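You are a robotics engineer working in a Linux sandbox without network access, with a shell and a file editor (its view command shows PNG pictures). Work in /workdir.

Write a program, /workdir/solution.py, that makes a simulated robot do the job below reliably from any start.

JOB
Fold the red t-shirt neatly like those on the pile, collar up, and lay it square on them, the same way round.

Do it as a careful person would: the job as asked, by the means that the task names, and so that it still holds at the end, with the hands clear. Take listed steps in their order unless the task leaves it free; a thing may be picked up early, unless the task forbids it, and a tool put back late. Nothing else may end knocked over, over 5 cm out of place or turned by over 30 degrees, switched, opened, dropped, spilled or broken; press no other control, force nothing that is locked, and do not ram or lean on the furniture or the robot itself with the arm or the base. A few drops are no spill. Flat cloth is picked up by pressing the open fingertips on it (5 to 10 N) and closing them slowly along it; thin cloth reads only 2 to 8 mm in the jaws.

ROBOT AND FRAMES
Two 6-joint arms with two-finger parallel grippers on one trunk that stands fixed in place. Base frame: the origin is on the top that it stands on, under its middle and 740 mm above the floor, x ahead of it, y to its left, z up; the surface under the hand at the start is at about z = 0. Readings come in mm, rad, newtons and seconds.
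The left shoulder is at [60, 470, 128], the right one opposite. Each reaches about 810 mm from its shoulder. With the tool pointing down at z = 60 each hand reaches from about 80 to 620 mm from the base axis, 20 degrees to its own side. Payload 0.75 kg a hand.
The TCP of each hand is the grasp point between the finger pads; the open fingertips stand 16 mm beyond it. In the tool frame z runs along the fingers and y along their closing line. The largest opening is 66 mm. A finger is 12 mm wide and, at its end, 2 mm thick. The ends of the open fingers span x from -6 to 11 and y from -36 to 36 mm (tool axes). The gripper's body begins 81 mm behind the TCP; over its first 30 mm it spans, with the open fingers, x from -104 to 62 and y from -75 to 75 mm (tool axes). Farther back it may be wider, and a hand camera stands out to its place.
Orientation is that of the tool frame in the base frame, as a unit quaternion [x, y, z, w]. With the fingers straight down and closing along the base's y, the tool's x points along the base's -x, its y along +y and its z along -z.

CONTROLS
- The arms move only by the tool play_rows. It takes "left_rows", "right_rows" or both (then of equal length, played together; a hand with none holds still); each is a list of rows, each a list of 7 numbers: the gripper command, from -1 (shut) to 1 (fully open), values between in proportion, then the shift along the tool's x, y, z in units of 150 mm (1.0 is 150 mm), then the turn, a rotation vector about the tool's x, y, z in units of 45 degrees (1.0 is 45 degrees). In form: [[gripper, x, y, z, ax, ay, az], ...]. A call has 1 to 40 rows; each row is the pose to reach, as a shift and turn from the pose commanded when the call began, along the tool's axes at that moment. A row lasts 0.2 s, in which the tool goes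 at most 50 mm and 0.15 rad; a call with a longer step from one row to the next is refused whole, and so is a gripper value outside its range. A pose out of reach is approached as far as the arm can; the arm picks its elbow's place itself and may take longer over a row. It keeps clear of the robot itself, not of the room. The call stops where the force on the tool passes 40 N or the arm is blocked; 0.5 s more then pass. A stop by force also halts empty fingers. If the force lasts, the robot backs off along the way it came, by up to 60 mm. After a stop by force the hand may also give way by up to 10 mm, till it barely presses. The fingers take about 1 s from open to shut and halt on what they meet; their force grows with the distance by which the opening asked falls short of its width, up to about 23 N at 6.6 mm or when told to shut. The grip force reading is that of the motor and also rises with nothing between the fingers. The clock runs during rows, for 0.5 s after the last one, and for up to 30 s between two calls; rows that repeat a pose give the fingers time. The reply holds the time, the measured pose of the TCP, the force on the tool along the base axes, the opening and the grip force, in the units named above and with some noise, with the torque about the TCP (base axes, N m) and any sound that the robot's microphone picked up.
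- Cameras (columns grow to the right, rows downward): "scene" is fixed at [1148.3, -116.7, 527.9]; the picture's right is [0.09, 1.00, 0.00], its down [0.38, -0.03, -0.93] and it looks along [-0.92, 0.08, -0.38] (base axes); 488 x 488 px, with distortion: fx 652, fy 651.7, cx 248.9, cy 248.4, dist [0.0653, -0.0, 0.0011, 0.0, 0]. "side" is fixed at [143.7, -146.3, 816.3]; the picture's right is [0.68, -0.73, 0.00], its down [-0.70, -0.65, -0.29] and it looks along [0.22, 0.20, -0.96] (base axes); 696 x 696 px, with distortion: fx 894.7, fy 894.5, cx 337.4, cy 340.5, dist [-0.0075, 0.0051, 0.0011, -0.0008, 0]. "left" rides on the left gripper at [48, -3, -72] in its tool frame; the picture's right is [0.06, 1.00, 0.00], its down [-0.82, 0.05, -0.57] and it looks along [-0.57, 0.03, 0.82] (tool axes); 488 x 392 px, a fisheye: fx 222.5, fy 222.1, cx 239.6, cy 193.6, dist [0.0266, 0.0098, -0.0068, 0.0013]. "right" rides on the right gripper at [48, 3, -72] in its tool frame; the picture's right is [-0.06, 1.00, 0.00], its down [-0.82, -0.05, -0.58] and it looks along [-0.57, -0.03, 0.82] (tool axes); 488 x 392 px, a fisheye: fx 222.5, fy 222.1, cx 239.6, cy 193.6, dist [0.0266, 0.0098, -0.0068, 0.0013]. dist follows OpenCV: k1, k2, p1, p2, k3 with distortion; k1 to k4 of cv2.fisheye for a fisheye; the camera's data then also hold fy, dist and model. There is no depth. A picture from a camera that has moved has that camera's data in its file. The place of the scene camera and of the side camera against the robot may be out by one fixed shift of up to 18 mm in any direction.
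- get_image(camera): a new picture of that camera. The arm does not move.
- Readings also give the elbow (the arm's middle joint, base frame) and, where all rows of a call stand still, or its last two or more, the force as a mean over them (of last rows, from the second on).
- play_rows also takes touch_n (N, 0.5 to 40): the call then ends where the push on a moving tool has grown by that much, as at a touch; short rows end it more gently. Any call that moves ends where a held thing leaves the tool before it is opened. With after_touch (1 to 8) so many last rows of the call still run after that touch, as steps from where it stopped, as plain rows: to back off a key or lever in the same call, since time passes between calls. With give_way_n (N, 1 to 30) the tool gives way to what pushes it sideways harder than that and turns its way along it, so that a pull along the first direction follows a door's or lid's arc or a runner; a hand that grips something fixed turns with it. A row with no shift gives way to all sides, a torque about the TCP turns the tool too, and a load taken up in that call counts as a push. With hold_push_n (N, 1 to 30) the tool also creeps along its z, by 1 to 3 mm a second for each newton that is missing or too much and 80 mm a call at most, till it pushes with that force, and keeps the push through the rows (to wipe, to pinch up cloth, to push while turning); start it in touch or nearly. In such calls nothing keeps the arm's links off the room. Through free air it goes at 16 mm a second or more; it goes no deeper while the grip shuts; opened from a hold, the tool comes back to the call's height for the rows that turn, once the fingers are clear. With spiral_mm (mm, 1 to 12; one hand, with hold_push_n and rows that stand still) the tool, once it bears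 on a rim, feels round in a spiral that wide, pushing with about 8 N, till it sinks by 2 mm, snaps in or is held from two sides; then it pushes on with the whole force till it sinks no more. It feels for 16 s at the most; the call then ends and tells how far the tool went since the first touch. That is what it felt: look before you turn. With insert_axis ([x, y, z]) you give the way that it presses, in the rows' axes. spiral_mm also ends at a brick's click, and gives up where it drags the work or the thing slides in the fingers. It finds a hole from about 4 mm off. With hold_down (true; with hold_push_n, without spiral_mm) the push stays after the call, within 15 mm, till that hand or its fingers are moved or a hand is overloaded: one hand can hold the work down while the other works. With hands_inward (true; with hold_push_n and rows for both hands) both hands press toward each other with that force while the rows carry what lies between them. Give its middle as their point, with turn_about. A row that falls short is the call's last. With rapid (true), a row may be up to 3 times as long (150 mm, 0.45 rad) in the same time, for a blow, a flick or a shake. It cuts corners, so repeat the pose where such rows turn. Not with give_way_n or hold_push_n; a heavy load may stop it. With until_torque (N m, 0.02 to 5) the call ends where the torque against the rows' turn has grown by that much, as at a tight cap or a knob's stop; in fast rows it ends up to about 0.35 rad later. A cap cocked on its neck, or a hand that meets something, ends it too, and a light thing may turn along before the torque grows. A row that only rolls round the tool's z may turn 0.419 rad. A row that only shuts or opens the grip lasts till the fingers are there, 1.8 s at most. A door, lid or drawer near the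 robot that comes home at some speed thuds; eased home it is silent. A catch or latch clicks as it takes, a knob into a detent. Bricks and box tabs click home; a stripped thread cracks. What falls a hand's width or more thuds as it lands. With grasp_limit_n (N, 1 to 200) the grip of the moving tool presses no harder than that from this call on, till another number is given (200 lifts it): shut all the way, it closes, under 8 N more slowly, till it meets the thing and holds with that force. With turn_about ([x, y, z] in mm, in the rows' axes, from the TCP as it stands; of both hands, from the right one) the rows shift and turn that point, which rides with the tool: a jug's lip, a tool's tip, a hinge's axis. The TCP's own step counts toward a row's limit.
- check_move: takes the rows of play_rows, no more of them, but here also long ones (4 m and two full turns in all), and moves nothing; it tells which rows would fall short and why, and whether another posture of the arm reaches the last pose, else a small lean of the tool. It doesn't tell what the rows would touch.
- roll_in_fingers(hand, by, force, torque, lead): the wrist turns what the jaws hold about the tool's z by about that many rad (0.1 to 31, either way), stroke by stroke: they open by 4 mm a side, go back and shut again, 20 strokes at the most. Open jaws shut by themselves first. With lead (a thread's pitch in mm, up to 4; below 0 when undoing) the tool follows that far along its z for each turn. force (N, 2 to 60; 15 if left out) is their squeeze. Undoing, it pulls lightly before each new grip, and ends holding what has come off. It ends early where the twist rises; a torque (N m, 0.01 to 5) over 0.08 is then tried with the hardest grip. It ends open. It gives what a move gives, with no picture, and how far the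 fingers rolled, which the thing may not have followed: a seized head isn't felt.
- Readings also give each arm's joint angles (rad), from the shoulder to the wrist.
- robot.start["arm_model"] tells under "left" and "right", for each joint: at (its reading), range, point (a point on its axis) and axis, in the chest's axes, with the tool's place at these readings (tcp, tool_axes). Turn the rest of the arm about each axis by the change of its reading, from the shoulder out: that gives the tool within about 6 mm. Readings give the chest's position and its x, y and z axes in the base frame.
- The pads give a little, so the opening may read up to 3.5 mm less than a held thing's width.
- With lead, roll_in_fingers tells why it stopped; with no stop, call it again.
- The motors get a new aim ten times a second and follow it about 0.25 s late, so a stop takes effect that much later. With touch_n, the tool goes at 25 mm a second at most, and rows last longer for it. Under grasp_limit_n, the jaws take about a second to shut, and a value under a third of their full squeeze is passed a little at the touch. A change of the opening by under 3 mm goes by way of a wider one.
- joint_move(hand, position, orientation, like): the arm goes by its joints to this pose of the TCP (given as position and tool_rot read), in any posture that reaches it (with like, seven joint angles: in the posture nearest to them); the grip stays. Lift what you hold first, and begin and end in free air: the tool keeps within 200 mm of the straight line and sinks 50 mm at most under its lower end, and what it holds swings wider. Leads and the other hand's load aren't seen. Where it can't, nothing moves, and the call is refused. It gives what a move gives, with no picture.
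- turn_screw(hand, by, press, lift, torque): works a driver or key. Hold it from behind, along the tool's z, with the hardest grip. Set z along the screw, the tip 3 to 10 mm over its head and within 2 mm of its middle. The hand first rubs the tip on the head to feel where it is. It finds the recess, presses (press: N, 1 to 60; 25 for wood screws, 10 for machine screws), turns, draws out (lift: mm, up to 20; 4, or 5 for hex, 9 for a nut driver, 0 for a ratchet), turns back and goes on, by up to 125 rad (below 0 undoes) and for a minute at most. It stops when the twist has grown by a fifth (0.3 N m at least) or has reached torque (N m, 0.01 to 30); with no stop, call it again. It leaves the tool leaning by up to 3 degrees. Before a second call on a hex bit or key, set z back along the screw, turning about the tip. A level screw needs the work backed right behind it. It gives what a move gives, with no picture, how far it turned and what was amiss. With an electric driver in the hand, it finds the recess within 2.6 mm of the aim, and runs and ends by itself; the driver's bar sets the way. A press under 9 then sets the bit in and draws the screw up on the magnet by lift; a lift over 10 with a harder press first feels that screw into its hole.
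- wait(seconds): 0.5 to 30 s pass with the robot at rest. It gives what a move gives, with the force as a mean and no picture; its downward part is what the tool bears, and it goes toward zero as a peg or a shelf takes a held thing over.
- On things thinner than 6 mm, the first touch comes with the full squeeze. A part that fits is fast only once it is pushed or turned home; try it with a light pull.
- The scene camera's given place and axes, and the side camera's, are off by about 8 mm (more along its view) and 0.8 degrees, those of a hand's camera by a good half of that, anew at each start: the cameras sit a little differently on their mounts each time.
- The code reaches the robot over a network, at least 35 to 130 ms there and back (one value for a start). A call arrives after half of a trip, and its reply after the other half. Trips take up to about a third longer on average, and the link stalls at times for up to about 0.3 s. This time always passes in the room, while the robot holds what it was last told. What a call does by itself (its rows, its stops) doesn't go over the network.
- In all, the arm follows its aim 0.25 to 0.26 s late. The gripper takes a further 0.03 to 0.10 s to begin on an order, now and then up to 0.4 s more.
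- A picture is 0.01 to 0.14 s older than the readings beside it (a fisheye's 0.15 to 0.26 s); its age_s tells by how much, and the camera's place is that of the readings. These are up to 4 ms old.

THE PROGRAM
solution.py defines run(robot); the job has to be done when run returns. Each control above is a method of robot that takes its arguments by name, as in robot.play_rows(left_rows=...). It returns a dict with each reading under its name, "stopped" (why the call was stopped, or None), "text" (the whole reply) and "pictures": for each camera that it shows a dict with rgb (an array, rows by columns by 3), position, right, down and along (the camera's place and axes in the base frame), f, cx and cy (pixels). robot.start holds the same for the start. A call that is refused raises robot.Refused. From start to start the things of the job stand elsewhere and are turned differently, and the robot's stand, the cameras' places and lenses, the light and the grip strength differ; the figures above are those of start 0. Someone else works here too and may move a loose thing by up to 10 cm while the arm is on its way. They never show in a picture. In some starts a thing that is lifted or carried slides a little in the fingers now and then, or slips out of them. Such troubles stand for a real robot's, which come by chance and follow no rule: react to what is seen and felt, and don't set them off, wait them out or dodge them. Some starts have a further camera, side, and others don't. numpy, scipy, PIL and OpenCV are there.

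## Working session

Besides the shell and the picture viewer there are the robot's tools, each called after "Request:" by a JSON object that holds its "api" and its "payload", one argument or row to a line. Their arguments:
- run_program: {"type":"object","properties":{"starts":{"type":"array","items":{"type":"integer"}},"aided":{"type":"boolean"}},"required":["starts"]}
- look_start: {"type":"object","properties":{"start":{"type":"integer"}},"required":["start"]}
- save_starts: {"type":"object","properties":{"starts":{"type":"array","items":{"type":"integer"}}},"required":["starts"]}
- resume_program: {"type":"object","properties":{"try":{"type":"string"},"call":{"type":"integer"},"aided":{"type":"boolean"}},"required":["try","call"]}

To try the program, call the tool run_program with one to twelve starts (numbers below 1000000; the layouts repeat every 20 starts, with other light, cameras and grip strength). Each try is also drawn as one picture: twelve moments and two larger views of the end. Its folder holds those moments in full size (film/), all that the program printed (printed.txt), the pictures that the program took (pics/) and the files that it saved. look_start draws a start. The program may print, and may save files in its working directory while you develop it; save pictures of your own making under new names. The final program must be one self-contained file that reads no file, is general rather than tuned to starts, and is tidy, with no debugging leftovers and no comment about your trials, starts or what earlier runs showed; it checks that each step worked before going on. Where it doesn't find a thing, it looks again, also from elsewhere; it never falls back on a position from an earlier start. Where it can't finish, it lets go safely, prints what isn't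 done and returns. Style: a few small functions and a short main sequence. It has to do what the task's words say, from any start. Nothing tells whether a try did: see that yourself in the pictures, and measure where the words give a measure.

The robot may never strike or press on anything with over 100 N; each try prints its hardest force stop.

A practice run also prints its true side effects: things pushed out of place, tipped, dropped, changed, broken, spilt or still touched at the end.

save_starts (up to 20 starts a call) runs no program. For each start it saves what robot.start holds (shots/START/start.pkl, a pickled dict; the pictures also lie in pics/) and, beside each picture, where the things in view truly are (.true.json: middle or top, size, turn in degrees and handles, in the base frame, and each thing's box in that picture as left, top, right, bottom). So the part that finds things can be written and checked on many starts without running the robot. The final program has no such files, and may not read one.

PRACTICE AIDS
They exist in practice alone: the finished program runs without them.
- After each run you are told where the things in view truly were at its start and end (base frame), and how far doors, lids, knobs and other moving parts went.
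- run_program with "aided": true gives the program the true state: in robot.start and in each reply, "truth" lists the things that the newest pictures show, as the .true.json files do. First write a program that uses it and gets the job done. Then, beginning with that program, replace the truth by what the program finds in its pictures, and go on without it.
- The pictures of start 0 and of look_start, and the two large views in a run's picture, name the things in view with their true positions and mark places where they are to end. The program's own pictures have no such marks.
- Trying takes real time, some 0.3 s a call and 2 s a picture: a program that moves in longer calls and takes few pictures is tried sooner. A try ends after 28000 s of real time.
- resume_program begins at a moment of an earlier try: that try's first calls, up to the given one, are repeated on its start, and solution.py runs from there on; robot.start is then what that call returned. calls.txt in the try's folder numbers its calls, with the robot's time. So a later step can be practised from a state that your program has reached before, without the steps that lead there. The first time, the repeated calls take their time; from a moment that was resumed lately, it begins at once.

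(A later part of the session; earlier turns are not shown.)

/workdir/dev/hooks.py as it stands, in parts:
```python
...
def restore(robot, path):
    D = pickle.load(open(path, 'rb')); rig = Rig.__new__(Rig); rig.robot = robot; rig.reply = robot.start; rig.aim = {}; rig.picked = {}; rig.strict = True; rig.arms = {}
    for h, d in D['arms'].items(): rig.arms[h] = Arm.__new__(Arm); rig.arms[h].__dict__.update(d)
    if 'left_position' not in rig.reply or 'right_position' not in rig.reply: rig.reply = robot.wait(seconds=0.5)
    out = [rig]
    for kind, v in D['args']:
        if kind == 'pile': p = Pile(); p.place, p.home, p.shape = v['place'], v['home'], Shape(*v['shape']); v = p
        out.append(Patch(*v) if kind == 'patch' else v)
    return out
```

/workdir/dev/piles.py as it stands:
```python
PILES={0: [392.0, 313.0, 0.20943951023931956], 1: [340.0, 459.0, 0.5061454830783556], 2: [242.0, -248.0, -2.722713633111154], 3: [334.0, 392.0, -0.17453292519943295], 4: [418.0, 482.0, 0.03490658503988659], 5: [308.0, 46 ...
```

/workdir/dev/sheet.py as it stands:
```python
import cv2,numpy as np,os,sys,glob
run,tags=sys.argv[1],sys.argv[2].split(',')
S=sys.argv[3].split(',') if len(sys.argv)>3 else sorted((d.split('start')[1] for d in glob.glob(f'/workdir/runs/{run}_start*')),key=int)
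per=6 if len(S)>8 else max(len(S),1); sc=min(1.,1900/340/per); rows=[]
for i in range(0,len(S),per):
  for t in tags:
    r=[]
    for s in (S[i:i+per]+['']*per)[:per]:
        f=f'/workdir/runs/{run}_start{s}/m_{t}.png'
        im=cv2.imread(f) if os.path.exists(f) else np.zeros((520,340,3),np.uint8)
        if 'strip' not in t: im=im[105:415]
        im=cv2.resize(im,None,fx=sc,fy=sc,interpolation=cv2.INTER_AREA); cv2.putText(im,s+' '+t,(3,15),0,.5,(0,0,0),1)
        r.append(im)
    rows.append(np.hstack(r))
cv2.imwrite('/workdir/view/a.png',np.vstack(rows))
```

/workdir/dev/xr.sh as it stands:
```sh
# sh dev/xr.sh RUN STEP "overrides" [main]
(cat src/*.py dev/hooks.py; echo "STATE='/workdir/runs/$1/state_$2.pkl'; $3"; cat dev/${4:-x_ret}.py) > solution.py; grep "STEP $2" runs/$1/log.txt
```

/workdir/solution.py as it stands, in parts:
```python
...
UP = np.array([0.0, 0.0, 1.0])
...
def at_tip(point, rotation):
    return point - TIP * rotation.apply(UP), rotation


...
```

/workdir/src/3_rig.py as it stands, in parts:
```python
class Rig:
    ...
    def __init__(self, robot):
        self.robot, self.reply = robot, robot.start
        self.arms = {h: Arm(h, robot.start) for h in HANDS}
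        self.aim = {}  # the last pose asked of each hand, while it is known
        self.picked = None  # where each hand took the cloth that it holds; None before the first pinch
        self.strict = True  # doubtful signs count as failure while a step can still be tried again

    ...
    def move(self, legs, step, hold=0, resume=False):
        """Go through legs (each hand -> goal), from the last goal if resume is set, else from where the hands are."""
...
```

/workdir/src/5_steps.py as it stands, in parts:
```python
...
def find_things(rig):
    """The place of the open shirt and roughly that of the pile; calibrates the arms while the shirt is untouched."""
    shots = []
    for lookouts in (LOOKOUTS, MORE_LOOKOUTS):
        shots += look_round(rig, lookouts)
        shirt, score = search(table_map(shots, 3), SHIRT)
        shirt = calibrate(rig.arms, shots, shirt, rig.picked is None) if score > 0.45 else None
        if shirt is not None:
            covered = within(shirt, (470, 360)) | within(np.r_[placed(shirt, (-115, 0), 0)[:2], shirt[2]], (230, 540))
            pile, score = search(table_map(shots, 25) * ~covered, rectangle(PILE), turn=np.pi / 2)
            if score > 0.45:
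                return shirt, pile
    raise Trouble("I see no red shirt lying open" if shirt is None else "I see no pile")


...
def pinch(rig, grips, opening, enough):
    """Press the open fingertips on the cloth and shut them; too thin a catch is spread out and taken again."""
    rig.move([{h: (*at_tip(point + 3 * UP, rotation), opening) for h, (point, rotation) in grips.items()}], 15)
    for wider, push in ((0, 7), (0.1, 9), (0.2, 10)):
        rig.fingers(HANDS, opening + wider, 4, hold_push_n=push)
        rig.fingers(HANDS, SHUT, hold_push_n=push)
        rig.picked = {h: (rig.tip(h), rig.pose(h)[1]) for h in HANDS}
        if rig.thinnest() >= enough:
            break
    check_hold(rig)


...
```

```bash
cd /workdir && python3 - <<'E'
import re
def sub(f,a,b):
    s=open(f).read(); assert s.count(a)==1,(f,a,s.count(a)); open(f,'w').write(s.replace(a,b))
sub('src/3_rig.py','''        self.picked = None  # where each hand took the cloth that it holds; None before the first pinch
''','''        self.picked = {}  # where each hand took the cloth that it holds
        self.touched = False  # whether the shirt has been handled yet
''')
sub('src/4_vision.py','rig.picked is None','not rig.touched')
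sub('src/5_steps.py','''    rig.move([{h: (*at_tip(point + 3 * UP, rotation), opening) for h, (point, rotation) in grips.items()}], 15)
''','''    rig.touched = True
    rig.move([{h: (*at_tip(point + 3 * UP, rotation), opening) for h, (point, rotation) in grips.items()}], 15)
''')
sub('dev/hooks.py','rig.picked = {};','rig.picked = {}; rig.touched = True;')
E
cat src/*.py dev/hooks.py > solution.py && python3 dev/mock2.py 0 3 7 2>&1 | tail -20; cat dev/xr.sh; cat dev/x_ret.py; ls runs | tail -30
```

```text
layout 0 calls 51 rows 435 side -1 left [-20.   0.] [20.  0.] stage [384. 153.] -17 stay
layout 3 calls 48 rows 415 side -1 left [0. 0.] [0. 5.] stage [303. 215.] -10 stay
layout 7 calls 48 rows 435 side -1 left [ 0. 10.] [ 0. 25.] stage [300. 217.] -17 stay
# sh dev/xr.sh RUN STEP "overrides" [main]
(cat src/*.py dev/hooks.py; echo "STATE='/workdir/runs/$1/state_$2.pkl'; $3"; cat dev/${4:-x_ret}.py) > solution.py; grep "STEP $2" runs/$1/log.txt

_skim = skim
def skim(rig, h, legs, trim):
    t = _skim(rig, h, legs, trim)
    T = rig.robot.get_image(camera=h)['truth']
    f=sorted([t for t in T if t['name'].startswith('folded')],key=lambda t:t['centre'][2]); s=[t for t in T if t['name']=='red t-shirt']
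    o='cmd %.1f tip %s F %s lean %.0f'%(legs[-1][0][2]+trim, rig.tip(h).round(), np.round(rig.reply[h+'_force']), np.degrees(np.arccos(-rig.pose(h)[1].apply(UP)[2])))
    if len(f)==2:
        pl=np.r_[f[1]['centre'][:2],rad(f[1]['yaw']-90)]
        o+=' upper %s %d tilt %d/%d lower %s'%(f[1]['centre'],f[1]['yaw']-90,f[0]['tilt'],f[1]['tilt'],local(pl,f[0]['centre']).round())
        if s: o+=' packet %s'%local(pl,s[0]['centre']).round()
    print(o); return t
def run(robot):
    a = restore(robot, STATE)
    globals()[STATE.split('state_')[1][:-4]](*a)
020_start73
020_start74
020_start75
020_start76
020_start77
020_start78
020_start79
020_start82
020_start84
020_start86
020_start89
021_start67
021_start72
021_start73
021_start74
021_start75
021_start76
021_start77
021_start78
021_start79
021_start84
021_start86
021_start89
022_start76
023_start78
024_start86
025_start79
026_start76
027_start72
028_start72Traceback (most recent call last):
  File "<stdin>", line 8, in <module>
  File "<stdin>", line 3, in sub
AssertionError: ('src/4_vision.py', 'rig.picked is None', 0)
```

```bash
cd /workdir && grep -n "picked is None" src/*.py; grep -n "touched" src/*.py; for f in src/*.py; do echo $f; head -3 $f; done
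```

```text
src/5_steps.py:22:        shirt = calibrate(rig.arms, shots, shirt, rig.picked is None) if score > 0.45 else None
src/3_rig.py:9:        self.touched = False  # whether the shirt has been handled yet
src/5_steps.py:17:    """The place of the open shirt and roughly that of the pile; calibrates the arms while the shirt is untouched."""
src/1_geometry.py
"""Fold the red t-shirt like those on the pile and lay it square on them, the same way round.

1. The hand cameras find the shirt and the pile. The shirt's outline also shows how far the arms
src/2_arm.py
# ---------------------------------------------------------------- arms

class Arm:
src/3_rig.py
class Rig:
    """Both arms, moved in true poses. A goal is (position, rotation, grip)."""

src/4_vision.py
# ---------------------------------------------------------------- seeing

Shot = namedtuple("Shot", "arm reply pic")
src/5_steps.py
# ---------------------------------------------------------------- looking

LOOKOUTS = [(300, 130, 250, 0, -15, -15), (200, 150, 200, 0, 0, 0), (280, 190, 340, -80, 20, 0),
src/6_job.py
# ---------------------------------------------------------------- the job

def let_go(rig):
```

```bash
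cd /workdir && cat > dev/ed.py <<'E'
def sub(f,a,b):
    f='/workdir/'+f; s=open(f).read(); assert s.count(a)==1,(f,a,s.count(a)); open(f,'w').write(s.replace(a,b))
E
python3 - <<'E'
import sys; sys.path.insert(0,'dev')
from ed import sub
sub('src/5_steps.py','rig.picked is None','not rig.touched')
sub('src/5_steps.py','''    rig.move([{h: (*at_tip(point + 3 * UP, rotation), opening) for h, (point, rotation) in grips.items()}], 15)
''','''    rig.touched = True
    rig.move([{h: (*at_tip(point + 3 * UP, rotation), opening) for h, (point, rotation) in grips.items()}], 15)
''')
sub('dev/hooks.py','rig.picked = {};','rig.picked = {}; rig.touched = True;')
E
cat src/*.py dev/hooks.py > solution.py && python3 dev/mock2.py 0 3 7 2>&1 | tail -20
```

```text
layout 0 calls 51 rows 435 side -1 left [-20.   0.] [20.  0.] stage [384. 153.] -17 stay
layout 3 calls 48 rows 415 side -1 left [0. 0.] [0. 5.] stage [303. 215.] -10 stay
layout 7 calls 48 rows 435 side -1 left [ 0. 10.] [ 0. 25.] stage [300. 217.] -17 stay
```

Request:
{"api": "run_program", "payload": {
  "starts": [100,101,102,103,104,105,106,107,108,109,110,111],
  "aided": true
}}

```text
start 100: the program ran to its end; ended at 131 s after 72 calls; force stops 0; side effects: none; picture: runs/029_start100/film.png
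truly, at the start (base frame, mm): red t-shirt middle [323.0, -59.0, 2.0], its own corners (two of the hem, then the upper outer ends) [[548.0, -233.0, 2.0], [560.0, 99.0, 2.0], [217.0, 198.0, 3.0], [199.0, -307.0, 3.0]], the middle of its top edge [120.0, -51.0, 2.0], 100% lying open; folded red t-shirt middle [391.0, 313.0, 31.0], turned 102.0 degrees; folded red t-shirt middle [389.0, 315.0, 10.0], turned 99.0 degrees
truly, at the end (base frame, mm): red t-shirt middle [406.0, 323.0, 57.0], its own corners (two of the hem, then the upper outer ends) [[321.0, 289.0, 51.0], [310.0, 342.0, 46.0], [342.0, 269.0, 63.0], [342.0, 319.0, 48.0]], the middle of its top edge [299.0, 315.0, 43.0], 26% lying open; folded red t-shirt middle [402.0, 319.0, 31.0], turned 100.0 degrees; folded red t-shirt middle [400.0, 314.0, 10.0], turned 99.0 degrees

start 101: the program ran to its end; ended at 159 s after 84 calls; force stops 1, the hardest at 40 N; side effects: none; picture: runs/029_start101/film.png
truly, at the start (base frame, mm): red t-shirt middle [271.0, 11.0, 2.0], its own corners (two of the hem, then the upper outer ends) [[497.0, -162.0, 2.0], [507.0, 171.0, 2.0], [164.0, 267.0, 3.0], [149.0, -238.0, 3.0]], the middle of its top edge [68.0, 17.0, 2.0], 100% lying open; folded red t-shirt middle [340.0, 459.0, 31.0], turned 119.0 degrees; folded red t-shirt middle [338.0, 470.0, 10.0], turned 116.0 degrees
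truly, at the end (base frame, mm): red t-shirt middle [347.0, 466.0, 58.0], its own corners (two of the hem, then the upper outer ends) [[296.0, 364.0, 48.0], [237.0, 502.0, 43.0], [293.0, 431.0, 47.0], [268.0, 477.0, 59.0]], the middle of its top edge [254.0, 417.0, 43.0], 27% lying open; folded red t-shirt middle [344.0, 458.0, 31.0], turned 117.0 degrees; folded red t-shirt middle [345.0, 463.0, 10.0], turned 116.0 degrees
Trying again: stopped in row 4 (left hand): the force on the tool passed its limit at 40 N (the readings are from after the stop); the commanded pose is now the measured one.

start 102: the program ran to its end; ended at 92 s after 46 calls; force stops 0; side effects: none; picture: runs/029_start102/film.png
truly, at the start (base frame, mm): red t-shirt middle [244.0, 203.0, 2.0], its own corners (two of the hem, then the upper outer ends) [[-11.0, 331.0, 2.0], [42.0, 2.0, 2.0], [397.0, -28.0, 3.0], [317.0, 470.0, 3.0]], the middle of its top edge [444.0, 235.0, 2.0], 100% lying open; folded red t-shirt middle [242.0, -248.0, 31.0], turned -66.0 degrees; folded red t-shirt middle [244.0, -258.0, 10.0], turned -69.0 degrees
truly, at the end (base frame, mm): red t-shirt middle [229.0, -260.0, 57.0], its own corners (two of the hem, then the upper outer ends) [[305.0, -172.0, 50.0], [331.0, -240.0, 49.0], [260.0, -195.0, 69.0], [282.0, -278.0, 55.0]], the middle of its top edge [327.0, -227.0, 51.0], 25% lying open; folded red t-shirt middle [242.0, -248.0, 31.0], turned -66.0 degrees; folded red t-shirt middle [244.0, -258.0, 10.0], turned -69.0 degrees

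start 103: the program ran to its end; ended at 139 s after 72 calls; force stops 0; side effects: none; picture: runs/029_start103/film.png
truly, at the start (base frame, mm): red t-shirt middle [269.0, 44.0, 2.0], its own corners (two of the hem, then the upper outer ends) [[480.0, -148.0, 2.0], [518.0, 183.0, 2.0], [184.0, 308.0, 3.0], [126.0, -194.0, 3.0]], the middle of its top edge [67.0, 67.0, 2.0], 100% lying open; folded red t-shirt middle [333.0, 392.0, 31.0], turned 80.0 degrees; folded red t-shirt middle [337.0, 405.0, 10.0], turned 78.0 degrees
truly, at the end (base frame, mm): red t-shirt middle [350.0, 405.0, 58.0], its own corners (two of the hem, then the upper outer ends) [[253.0, 401.0, 47.0], [283.0, 480.0, 46.0], [266.0, 393.0, 53.0], [301.0, 477.0, 68.0]], the middle of its top edge [240.0, 426.0, 43.0], 25% lying open; folded red t-shirt middle [335.0, 394.0, 31.0], turned 78.0 degrees; folded red t-shirt middle [337.0, 400.0, 10.0], turned 78.0 degrees

start 104: the program ran to its end; ended at 141 s after 72 calls; force stops 0; side effects: none; picture: runs/029_start104/film.png
truly, at the start (base frame, mm): red t-shirt middle [267.0, 97.0, 2.0], its own corners (two of the hem, then the upper outer ends) [[486.0, -86.0, 2.0], [510.0, 246.0, 2.0], [170.0, 356.0, 3.0], [135.0, -147.0, 3.0]], the middle of its top edge [64.0, 111.0, 2.0], 100% lying open; folded red t-shirt middle [418.0, 482.0, 31.0], turned 92.0 degrees; folded red t-shirt middle [419.0, 490.0, 10.0], turned 90.0 degrees
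truly, at the end (base frame, mm): red t-shirt middle [439.0, 496.0, 61.0], its own corners (two of the hem, then the upper outer ends) [[354.0, 479.0, 45.0], [381.0, 548.0, 47.0], [371.0, 493.0, 48.0], [375.0, 546.0, 70.0]], the middle of its top edge [327.0, 497.0, 43.0], 25% lying open; folded red t-shirt middle [430.0, 488.0, 31.0], turned 90.0 degrees; folded red t-shirt middle [430.0, 490.0, 10.0], turned 90.0 degrees

start 105: the program ran to its end; ended at 140 s after 72 calls; force stops 0; side effects: none; picture: runs/029_start105/film.png
truly, at the start (base frame, mm): red t-shirt middle [262.0, 25.0, 2.0], its own corners (two of the hem, then the upper outer ends) [[512.0, -113.0, 2.0], [472.0, 218.0, 2.0], [118.0, 262.0, 3.0], [178.0, -239.0, 3.0]], the middle of its top edge [60.0, 1.0, 2.0], 100% lying open; folded red t-shirt middle [308.0, 460.0, 31.0], turned 61.0 degrees; folded red t-shirt middle [315.0, 462.0, 10.0], turned 59.0 degrees
truly, at the end (base frame, mm): red t-shirt middle [327.0, 467.0, 59.0], its own corners (two of the hem, then the upper outer ends) [[256.0, 486.0, 50.0], [271.0, 563.0, 48.0], [276.0, 453.0, 57.0], [299.0, 551.0, 75.0]], the middle of its top edge [241.0, 532.0, 43.0], 25% lying open; folded red t-shirt middle [320.0, 459.0, 31.0], turned 59.0 degrees; folded red t-shirt middle [322.0, 457.0, 10.0], turned 59.0 degrees

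start 106: the program ran to its end; ended at 136 s after 72 calls; force stops 0; side effects: none; picture: runs/029_start106/film.png
truly, at the start (base frame, mm): red t-shirt middle [285.0, 27.0, 2.0], its own corners (two of the hem, then the upper outer ends) [[512.0, -145.0, 2.0], [521.0, 188.0, 2.0], [177.0, 282.0, 3.0], [164.0, -222.0, 3.0]], the middle of its top edge [82.0, 33.0, 2.0], 100% lying open; folded red t-shirt middle [319.0, 549.0, 31.0], turned 71.0 degrees
truly, at the end (base frame, mm): red t-shirt middle [337.0, 557.0, 57.0], its own corners (two of the hem, then the upper outer ends) [[233.0, 569.0, 47.0], [269.0, 644.0, 46.0], [268.0, 565.0, 51.0], [310.0, 625.0, 76.0]], the middle of its top edge [234.0, 587.0, 47.0], 26% lying open; folded red t-shirt middle [325.0, 552.0, 31.0], turned 69.0 degrees; folded red t-shirt middle [328.0, 551.0, 10.0], turned 68.0 degrees

start 107: the program ran to its end; ended at 133 s after 72 calls; force stops 0; side effects: none; picture: runs/029_start107/film.png
truly, at the start (base frame, mm): red t-shirt middle [304.0, 62.0, 2.0], its own corners (two of the hem, then the upper outer ends) [[542.0, -94.0, 2.0], [528.0, 238.0, 2.0], [178.0, 309.0, 3.0], [200.0, -195.0, 3.0]], the middle of its top edge [101.0, 53.0, 2.0], 100% lying open; folded red t-shirt middle [346.0, 432.0, 31.0], turned 83.0 degrees; folded red t-shirt middle [348.0, 447.0, 10.0], turned 80.0 degrees
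truly, at the end (base frame, mm): red t-shirt middle [359.0, 441.0, 61.0], its own corners (two of the hem, then the upper outer ends) [[278.0, 452.0, 52.0], [289.0, 479.0, 45.0], [297.0, 407.0, 59.0], [317.0, 495.0, 67.0]], the middle of its top edge [252.0, 460.0, 43.0], 24% lying open; folded red t-shirt middle [349.0, 436.0, 31.0], turned 81.0 degrees; folded red t-shirt middle [350.0, 445.0, 10.0], turned 81.0 degrees

start 108: the program ran to its end; ended at 126 s after 68 calls; force stops 0; side effects: none; picture: runs/029_start108/film.png
truly, at the start (base frame, mm): red t-shirt middle [266.0, -91.0, 2.0], its own corners (two of the hem, then the upper outer ends) [[538.0, -178.0, 2.0], [435.0, 139.0, 2.0], [79.0, 114.0, 3.0], [235.0, -366.0, 3.0]], the middle of its top edge [73.0, -154.0, 2.0], 100% lying open; folded red t-shirt middle [268.0, 295.0, 31.0], turned 94.0 degrees; folded red t-shirt middle [266.0, 301.0, 10.0], turned 92.0 degrees
truly, at the end (base frame, mm): red t-shirt middle [280.0, 299.0, 57.0], its own corners (two of the hem, then the upper outer ends) [[195.0, 251.0, 47.0], [208.0, 318.0, 53.0], [213.0, 249.0, 69.0], [212.0, 302.0, 46.0]], the middle of its top edge [169.0, 296.0, 43.0], 27% lying open; folded red t-shirt middle [272.0, 298.0, 31.0], turned 93.0 degrees; folded red t-shirt middle [269.0, 297.0, 10.0], turned 91.0 degrees

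start 109: the program ran to its end; ended at 140 s after 72 calls; force stops 0; side effects: none; picture: runs/029_start109/film.png
truly, at the start (base frame, mm): red t-shirt middle [258.0, -15.0, 2.0], its own corners (two of the hem, then the upper outer ends) [[497.0, -171.0, 2.0], [481.0, 162.0, 2.0], [131.0, 231.0, 3.0], [155.0, -273.0, 3.0]], the middle of its top edge [55.0, -25.0, 2.0], 100% lying open; folded red t-shirt middle [344.0, 394.0, 31.0], turned 70.0 degrees; folded red t-shirt middle [350.0, 398.0, 10.0], turned 68.0 degrees
truly, at the end (base frame, mm): red t-shirt middle [362.0, 403.0, 59.0], its own corners (two of the hem, then the upper outer ends) [[266.0, 395.0, 46.0], [299.0, 484.0, 45.0], [329.0, 393.0, 51.0], [318.0, 472.0, 63.0]], the middle of its top edge [263.0, 446.0, 43.0], 26% lying open; folded red t-shirt middle [353.0, 394.0, 31.0], turned 68.0 degrees; folded red t-shirt middle [354.0, 394.0, 10.0], turned 68.0 degrees

start 110: the program ran to its end; ended at 144 s after 72 calls; force stops 0; side effects: none; picture: runs/029_start110/film.png
truly, at the start (base frame, mm): red t-shirt middle [266.0, 60.0, 2.0], its own corners (two of the hem, then the upper outer ends) [[503.0, -99.0, 2.0], [492.0, 234.0, 2.0], [143.0, 308.0, 3.0], [160.0, -196.0, 3.0]], the middle of its top edge [63.0, 53.0, 2.0], 100% lying open; folded red t-shirt middle [366.0, 451.0, 31.0], turned 96.0 degrees; folded red t-shirt middle [364.0, 456.0, 10.0], turned 94.0 degrees
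truly, at the end (base frame, mm): red t-shirt middle [383.0, 463.0, 56.0], its own corners (two of the hem, then the upper outer ends) [[290.0, 412.0, 43.0], [302.0, 527.0, 46.0], [329.0, 425.0, 54.0], [323.0, 523.0, 70.0]], the middle of its top edge [272.0, 456.0, 43.0], 27% lying open; folded red t-shirt middle [375.0, 453.0, 31.0], turned 93.0 degrees; folded red t-shirt middle [372.0, 452.0, 10.0], turned 93.0 degrees

start 111: the program ran to its end; ended at 136 s after 72 calls; force stops 0; side effects: none; picture: runs/029_start111/film.png
truly, at the start (base frame, mm): red t-shirt middle [262.0, 60.0, 2.0], its own corners (two of the hem, then the upper outer ends) [[491.0, -109.0, 2.0], [495.0, 224.0, 2.0], [150.0, 314.0, 3.0], [144.0, -191.0, 3.0]], the middle of its top edge [59.0, 63.0, 2.0], 100% lying open; folded red t-shirt middle [327.0, 384.0, 31.0], turned 79.0 degrees; folded red t-shirt middle [330.0, 396.0, 10.0], turned 76.0 degrees
truly, at the end (base frame, mm): red t-shirt middle [351.0, 392.0, 58.0], its own corners (two of the hem, then the upper outer ends) [[250.0, 390.0, 47.0], [282.0, 456.0, 47.0], [297.0, 385.0, 50.0], [299.0, 461.0, 72.0]], the middle of its top edge [241.0, 408.0, 43.0], 26% lying open; folded red t-shirt middle [338.0, 385.0, 31.0], turned 76.0 degrees; folded red t-shirt middle [338.0, 391.0, 10.0], turned 76.0 degrees
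```

```bash
cd /workdir && python3 dev/sheet.py 029 packet0,packet && grep -h "TRUE" runs/029_start*/log.txt | cut -c1-220; cat runs/029_start101/log.txt | cut -c1-220
```

```text
TRUE packet upper [386.0, 149.0] -14.0 lower [ 2. 10.] packet [5. 2.] top 81.0 neck [-100.   12.] corners [[-90, -82], [100, -77], [94, 75], [-89, 101]] 0.26
TRUE packet upper [386.0, 149.0] -14.0 lower [ 2. 10.] packet [5. 2.] top 81.0 neck [-100.   12.] corners [[-90, -82], [100, -77], [94, 75], [-89, 101]] 0.26
TRUE packet upper [402.0, 319.0] 10.0 lower [-3. -5.] packet [5. 3.] top 81.0 neck [-102.   14.] corners [[-89, 103], [-96, -73], [100, -78], [95, 76]] 0.26
TRUE packet upper [391.0, 176.0] -12.0 lower [-0. 11.] packet [7. 4.] top 84.0 neck [-97.  -0.] corners [[-74, -106], [107, -74], [95, 75], [-72, 114]] 0.27
TRUE packet upper [391.0, 176.0] -12.0 lower [-0. 11.] packet [7. 4.] top 84.0 neck [-97.  -0.] corners [[-74, -106], [107, -74], [95, 75], [-72, 114]] 0.27
TRUE packet upper [344.0, 458.0] 27.0 lower [3. 4.] packet [6. 6.] top 84.0 neck [-99.   4.] corners [[-70, 119], [-76, -101], [105, -75], [99, 77]] 0.27
TRUE packet upper [242.0, -248.0] -156.0 lower [ 2. 10.] packet [17.  6.] top 81.0 neck [-86.  15.] corners [[-78, 104], [-77, -88], [100, -81], [108, 86]] 0.25
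TRUE packet upper [303.0, 212.0] -6.0 lower [ 2. 13.] packet [13. 13.] top 90.0 neck [-99.  11.] corners [[-92, -79], [109, -64], [100, 73], [-87, 88]] 0.25
TRUE packet upper [303.0, 212.0] -6.0 lower [ 2. 13.] packet [13. 13.] top 90.0 neck [-99.  11.] corners [[-92, -79], [109, -64], [100, 73], [-87, 88]] 0.25
TRUE packet upper [335.0, 394.0] -12.0 lower [1. 6.] packet [12. 14.] top 90.0 neck [-100.   12.] corners [[-93, -78], [110, -61], [100, 75], [-87, 89]] 0.25
TRUE packet upper [369.0, 165.0] -15.0 lower [2. 9.] packet [10.  7.] top 89.0 neck [-101.    7.] corners [[-90, -89], [96, -76], [101, 79], [-67, 104]] 0.26
TRUE packet upper [369.0, 165.0] -15.0 lower [2. 9.] packet [10.  7.] top 89.0 neck [-101.    7.] corners [[-90, -89], [96, -76], [101, 79], [-67, 104]] 0.26
TRUE packet upper [430.0, 488.0] 0.0 lower [0. 2.] packet [9. 8.] top 89.0 neck [-103.    9.] corners [[-93, 84], [-93, -87], [95, -74], [100, 82]] 0.25
TRUE packet upper [252.0, 244.0] -3.0 lower [2. 9.] packet [3. 6.] top 83.0 neck [-102.   19.] corners [[-103, -79], [91, -74], [95, 72], [-96, 94]] 0.25
TRUE packet upper [252.0, 244.0] -3.0 lower [2. 9.] packet [3. 6.] top 83.0 neck [-102.   19.] corners [[-103, -79], [91, -74], [95, 72], [-96, 94]] 0.25
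TRUE packet upper [320.0, 459.0] -31.0 lower [ 3. -1.] packet [ 2. 10.] top 83.0 neck [-105.   22.] corners [[-104, -77], [89, -71], [94, 77], [-97, 97]] 0.25
TRUE packet upper [258.0, 248.0] -5.0 lower [1. 9.] packet [10.  6.] top 89.0 neck [-97.  -3.] corners [[-90, -91], [101, -78], [102, 77], [-76, 93]] 0.26
TRUE packet upper [258.0, 248.0] -5.0 lower [1. 9.] packet [10.  6.] top 89.0 neck [-97.  -3.] corners [[-90, -91], [101, -78], [102, 77], [-76, 93]] 0.26
TRUE packet upper [325.0, 552.0] -21.0 lower [3. 0.] packet [9. 9.] top 89.0 neck [-97.   0.] corners [[-91, -89], [102, -76], [103, 79], [-76, 96]] 0.26
TRUE packet upper [291.0, 196.0] -14.0 lower [ 2. 10.] packet [9. 4.] top 89.0 neck [-97.   6.] corners [[-94, -82], [104, -65], [103, 76], [-91, 84]] 0.23
TRUE packet upper [291.0, 196.0] -14.0 lower [ 2. 10.] packet [9. 4.] top 89.0 neck [-97.   6.] corners [[-94, -82], [104, -65], [103, 76], [-91, 84]] 0.23
TRUE packet upper [349.0, 436.0] -9.0 lower [-0.  9.] packet [9. 7.] top 89.0 neck [-100.    9.] corners [[-96, -79], [105, -63], [102, 79], [-91, 87]] 0.24
TRUE packet upper [276.0, 232.0] -1.0 lower [ 1. 10.] packet [ 9. -2.] top 82.0 neck [-99.   0.] corners [[-78, -98], [100, -78], [107, 79], [-92, 99]] 0.27
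TRUE packet upper [276.0, 232.0] -1.0 lower [ 1. 10.] packet [ 9. -2.] top 82.0 neck [-99.   0.] corners [[-78, -98], [100, -78], [107, 79], [-92, 99]] 0.27
TRUE packet upper [272.0, 298.0] 3.0 lower [-3. -1.] packet [8. 1.] top 83.0 neck [-103.    3.] corners [[-92, 103], [-81, -95], [104, -76], [105, 82]] 0.27
TRUE packet upper [273.0, 202.0] -16.0 lower [2. 9.] packet [ 5. 11.] top 83.0 neck [-102.   14.] corners [[-100, -85], [100, -67], [97, 80], [-96, 94]] 0.25
TRUE packet upper [273.0, 202.0] -16.0 lower [2. 9.] packet [ 5. 11.] top 83.0 neck [-102.   14.] corners [[-100, -85], [100, -67], [97, 80], [-96, 94]] 0.25
TRUE packet upper [353.0, 394.0] -22.0 lower [1. 0.] packet [ 5. 12.] top 83.0 neck [-103.   14.] corners [[-99, -84], [103, -64], [97, 83], [-97, 95]] 0.26
TRUE packet upper [351.0, 188.0] -11.0 lower [ 2. 12.] packet [9. 7.] top 79.0 neck [-101.    6.] corners [[-105, -74], [100, -73], [106, 73], [-86, 105]] 0.27
TRUE packet upper [351.0, 188.0] -11.0 lower [ 2. 12.] packet [9. 7.] top 79.0 neck [-101.    6.] corners [[-105, -74], [100, -73], [106, 73], [-86, 105]] 0.27
TRUE packet upper [375.0, 453.0] 3.0 lower [-3. -1.] packet [ 9. 10.] top 78.0 neck [-103.    8.] corners [[-86, 108], [-106, -72], [99, -71], [105, 76]] 0.27
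TRUE packet upper [289.0, 225.0] -8.0 lower [ 1. 14.] packet [11.  9.] top 89.0 neck [-99.  -3.] corners [[-93, -92], [109, -69], [106, 81], [-72, 100]] 0.26
TRUE packet upper [289.0, 225.0] -8.0 lower [ 1. 14.] packet [11.  9.] top 89.0 neck [-99.  -3.] corners [[-93, -92], [109, -69], [106, 81], [-72, 100]] 0.26
TRUE packet upper [338.0, 385.0] -14.0 lower [-1.  6.] packet [11. 10.] top 89.0 neck [-100.   -1.] corners [[-92, -90], [109, -67], [106, 83], [-72, 102]] 0.26
STEP make_strip 0
#1 t=1.5 real=1 | l [298. 124. 230.] F=[ 6. -6.  2.] w=66.2 | r [ 297. -126.  233.] F=[2. 3. 2.] w=65.9  
#4 t=3.0 real=6 | l [199. 147. 189.] F=[ 3. -7.  1.] w=66.2 | r [ 202. -147.  183.] F=[3. 7. 2.] w=65.9  
#7 t=6.1 real=10 | l [278. 190. 324.] F=[-3.  1. -4.] w=66.2 | r [ 275. -188.  327.] F=[-2. -2. -4.] w=65.9  
#10 t=8.0 real=15 | l [398. 187. 174.] F=[-6.  5. -4.] w=66.2 | r [ 399. -190.  176.] F=[-6. -4. -1.] w=65.9  
#13 t=11.4 real=20 | l [271. 422. 295.] F=[ 5. -1.  2.] w=66.2 | r [ 271. -417.  294.] F=[5. 1. 2.] w=65.9  
SEARCH 26 inf [284.   2.] 0 0.796
CAL [291.46728548   8.16794156  -0.03136406]
SEARCH 4 inf [350. 458.] 25 0.678
#16 t=17.3 real=31 | l [279. 428. 309.] F=[-3.  0. -4.] w=66.2 | r [ 247. -273.  224.] F=[-1. -1. -1.] w=65.9  
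SEARCH 4 140 [350. 458.] 30 0.839
MEAS pile [351.4 457.8] 29.3 [205.9 173.2] [33. -1.]
#18 t=22.4 real=36 | l [109. -69.  68.] F=[-1. -1.  3.] w=53.2 | r [479. -77.  61.] F=[-10.  -8.  -1.] w=52.4  
SEARCH 26 18 [290.   8.] -2 0.598
SEARCH 26 130 [290.   8.] -2 0.598
#21 t=24.4 real=41 | l [113. -66.   5.] F=[ 0. -1.  2.] w=53.2 | r [483. -73.   9.] F=[1. 0. 3.] w=52.4  
#22 t=25.8 real=46 | l [114. -67.  -1.] F=[ 0. -3. 14.] w=53.2 | r [484. -72.   0.] F=[0. 0. 5.] w=52.4  
#23 t=31.3 real=101 | l [116. -67.  -1.] F=[-0.  4.  9.] w=5.4 | r [486. -71.  -1.] F=[ 2.  1. 10.] w=4.1  
#24 t=36.8 real=153 | l [113. -48. 336.] F=[ 1. -8.  4.] w=3.1 | r [ 442. -209.  336.] F=[ 3.  2. -2.] w=4.0  
#25 t=44.0 real=210 | l [122. -19.  14.] F=[-1.  9.  1.] w=3.1 | r [ 442. -198.    9.] F=[ 6.  6. -2.] w=4.0  
#26 t=45.8 real=225 | l [122. -19.  14.] F=[-1.  2. -1.] w=19.9 | r [ 441. -198.    9.] F=[-3. -1. -0.] w=19.8  
#27 t=47.0 real=235 | l [115. -31.  70.] F=[-0.  3. -4.] w=19.9 | r [ 435. -209.   72.] F=[ 2.  1. -3.] w=19.8  
STEP check_strip 27
#28 t=50.4 real=239 | l [141.  29. 274.] F=[-0. -1. -3.] w=65.2 | r [ 250. -273.  229.] F=[ 2. -1. -3.] w=65.7  
SEARCH 4 140 [302. -52.] -28 0.884
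MEAS strip [307.9 -49.7] -28.2 [432.  160.9] [-73.  -1.]
STEP fetch_pile 29
#30 t=54.4 real=244 | l [284. 424. 309.] F=[-4. -0. -5.] w=65.2 | r [ 249. -271.  228.] F=[-2. -3. -2.] w=65.7  
SEARCH 4 140 [350. 458.] 29 0.833
MEAS pile [351.5 458.2] 29.2 [205.4 172.8] [35. -1.]
STAGE [351. 458.] 29 -> [372. 179.] -21
#32 t=62.4 real=253 | l [300. 590. 134.] F=[0. 1. 2.] w=65.2 | r [ 251. -270.  224.] F=[-2. -2.  0.] w=65.7  
SEARCH 4 18 [350. 458.] 29 0.548
SEARCH 4 130 [350. 458.] 29 0.548
#34 t=64.6 real=257 | l [299. 590.  14.] F=[1. 0. 2.] w=65.2  
#35 t=65.5 real=257 | l [312. 567.  10.] F=[1. 0. 3.] w=65.2  
#36 t=66.3 real=258 | l [320. 554.   7.] F=[-3.  2. 12.] w=65.8  
#37 t=67.7 real=260 | l [368. 493.   6.] F=[-8.  4. 11.] w=65.7  
#38 t=69.0 real=262 | l [403. 430.   4.] F=[-8.  9.  7.] w=64.9  
#39 t=70.2 real=264 | l [415. 404.   4.] F=[ 2. -2.  0.] w=65.1 stopped in row 4 (left hand): the force on the tool passed its limit at 40 N (the readings are from after the stop); the commanded pose is now the measured 
#40 t=71.4 real=265 | l [411. 422.  65.] F=[ 0. -1. -4.] w=65.1  
#41 t=74.8 real=267 | l [248. 271. 231.] F=[-3.  3. -4.] w=65.1 | r [ 251. -270.  224.] F=[1. 0. 2.] w=65.7  
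#42 t=78.0 real=269 | l [289. 314. 307.] F=[-4.  3. -6.] w=65.1 | r [ 251. -270.  224.] F=[3. 2. 4.] w=65.7  
SEARCH 4 140 [398. 296.] 4 0.803
MEAS pile [398.8 296. ] 4.8 [206.5 173.1] [35. -3.]
STAGE [399. 296.] 5 -> [388. 176.] -15
#44 t=83.4 real=277 | l [401. 440. 134.] F=[ 1. -0.  3.] w=65.1 | r [ 250. -270.  223.] F=[2. 3. 2.] w=65.7  
SEARCH 4 18 [398. 302.] 5 0.594
SEARCH 4 130 [398. 302.] 5 0.594
#46 t=85.4 real=280 | l [404. 438.  14.] F=[ 2. -0.  3.] w=65.1  
#47 t=86.3 real=280 | l [403. 410.   9.] F=[-4.  1.  2.] w=65.1  
#48 t=87.1 real=281 | l [403. 397.   6.] F=[-7.  2.  5.] w=65.6  
#49 t=88.1 real=282 | l [418. 366.   6.] F=[-6.  6.  8.] w=65.6  
#50 t=89.0 real=284 | l [426. 334.   6.] F=[-6.  5.  9.] w=65.5  
#51 t=90.0 real=286 | l [432. 302.   5.] F=[-4.  6.  8.] w=65.5  
#52 t=91.0 real=287 | l [435. 271.   5.] F=[-6.  8. 10.] w=65.5  
#53 t=93.0 real=289 | l [435. 298. 105.] F=[ 1. -1. -5.] w=65.1  
#54 t=97.2 real=291 | l [293. 204. 309.] F=[-5.  6. -7.] w=65.1 | r [ 250. -270.  223.] F=[ 2.  2. -0.] w=65.7  
SEARCH 4 140 [398. 176.] -10 0.833
MEAS pile [399.3 174.5] -10.8 [207.2 173.4] [36. -3.]
STAGE [399. 175.] -11 -> [399. 175.] -11
STEP stack 55
#56 t=100.2 real=295 | l [160.  29. 293.] F=[-3. 11. -7.] w=65.1 | r [ 250. -271.  223.] F=[-1. -2. -3.] w=65.7  
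SEARCH 4 140 [308. -52.] -28 0.879
MEAS strip [308.2 -49.9] -28.0 [431.4 160.7] [-75.  -1.]
#58 t=104.7 real=301 | l [332.   6.  68.] F=[ 1. -1.  3.] w=49.8 | r [280. -98.  72.] F=[-0.  0.  2.] w=49.2  
SEARCH 4 18 [314. -52.] -28 0.64
SEARCH 4 130 [314. -52.] -28 0.64
#61 t=106.7 real=310 | l [334.   3.   7.] F=[ 2. -1.  4.] w=49.4 | r [ 276. -101.    9.] F=[0. 1. 3.] w=48.9  
#62 t=108.1 real=323 | l [335.   1.   7.] F=[-4.  5.  9.] w=49.4 | r [ 276. -100.    5.] F=[-4. -5.  9.] w=49.0  
#63 t=113.7 real=416 | l [334.  -1.   7.] F=[ 0.  1. 10.] w=4.5 | r [278. -97.   5.] F=[-1. -2. 10.] w=6.2  
#64 t=119.9 real=485 | l [283. 252. 297.] F=[ 5. -4.  2.] w=4.3 | r [262. 145. 287.] F=[ -4. -10.  -5.] w=6.1  
#65 t=124.5 real=530 | l [494. 214.  59.] F=[-7.  3.  1.] w=4.3 | r [471. 105.  57.] F=[-2.  0.  3.] w=5.3  
#66 t=126.9 real=557 | l [493. 214.  59.] F=[-2.  0.  0.] w=23.1 | r [475. 102.  54.] F=[-2. -3.  2.] w=23.3  
#67 t=128.5 real=574 | l [507. 211. 131.] F=[ 1. -0. -3.] w=23.1 | r [486. 101. 116.] F=[12. 13.  2.] w=23.3  
STEP check_stack 67
#68 t=132.7 real=578 | l [277. 200. 316.] F=[-3.  5. -6.] w=66.0 | r [ 248. -270.  230.] F=[3. 4. 3.] w=66.2  
SEARCH 4 140 [398. 176.] -6 0.753
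MEAS packet [402.2 178.1] -2.3 [217.8 188.9] [46. -9.]
TRUE packet upper [391.0, 176.0] -12.0 lower [-0. 11.] packet [7. 4.] top 84.0 neck [-97.  -0.] corners [[-74, -106], [107, -74], [95, 75], [-72, 114]] 0.27
STEP return_pile 69
#70 t=135.3 real=581 | l [304. 180. 317.] F=[-5.  7. -7.] w=66.0 | r [ 248. -273.  227.] F=[-2. -2. -1.] w=66.2  
SEARCH 4 140 [398. 176.] -7 0.749
MEAS packet [404.  179.1] -3.2 [211.  188.4] [42. -7.]
TRUE packet upper [391.0, 176.0] -12.0 lower [-0. 11.] packet [7. 4.] top 84.0 neck [-97.  -0.] corners [[-74, -106], [107, -74], [95, 75], [-72, 114]] 0.27
#72 t=139.8 real=585 | l [401.  38. 128.] F=[-6.  9. -2.] w=66.0 | r [ 250. -271.  222.] F=[-2. -2. -3.] w=66.2  
SEARCH 4 18 [398. 170.] -3 0.342
SEARCH 4 130 [398. 170.] -3 0.342
#74 t=141.8 real=588 | l [404.  36.  15.] F=[-6.  7.  0.] w=66.0  
#75 t=142.9 real=589 | l [399.  59.   1.] F=[  6. -12.   0.] w=66.0  
#76 t=143.7 real=595 | l [402.  79.   2.] F=[  8. -11.  -2.] w=66.0  
#77 t=145.2 real=610 | l [417. 154.   4.] F=[ 7. -7. -2.] w=66.0  
#78 t=146.5 real=622 | l [424. 227.   4.] F=[ 7. -5. -2.] w=66.0  
#79 t=147.9 real=635 | l [426. 302.   7.] F=[ 8. -4. -2.] w=66.0  
#80 t=149.2 real=648 | l [415. 379.   7.] F=[ 7. -3. -2.] w=66.0  
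#81 t=151.2 real=652 | l [432. 352. 111.] F=[ 1. -0. -4.] w=66.0  
#82 t=155.4 real=655 | l [281. 422. 329.] F=[-4.  1. -5.] w=66.0 | r [ 250. -270.  223.] F=[-2. -2. -2.] w=66.2  
SEARCH 4 140 [350. 458.] 29 0.733
MEAS packet [352.  462.7] 32.6 [210.3 187. ] [39. -4.]
TRUE packet upper [344.0, 458.0] 27.0 lower [3. 4.] packet [6. 6.] top 84.0 neck [-99.   4.] corners [[-70, 119], [-76, -101], [105, -75], [99, 77]] 0.27
#84 t=158.9 real=658 | l [250. 271. 227.] F=[-3.  3. -2.] w=66.0 | r [ 250. -270.  223.] F=[ 0. -0. -1.] w=66.2  
```

View /workdir/view/a.png

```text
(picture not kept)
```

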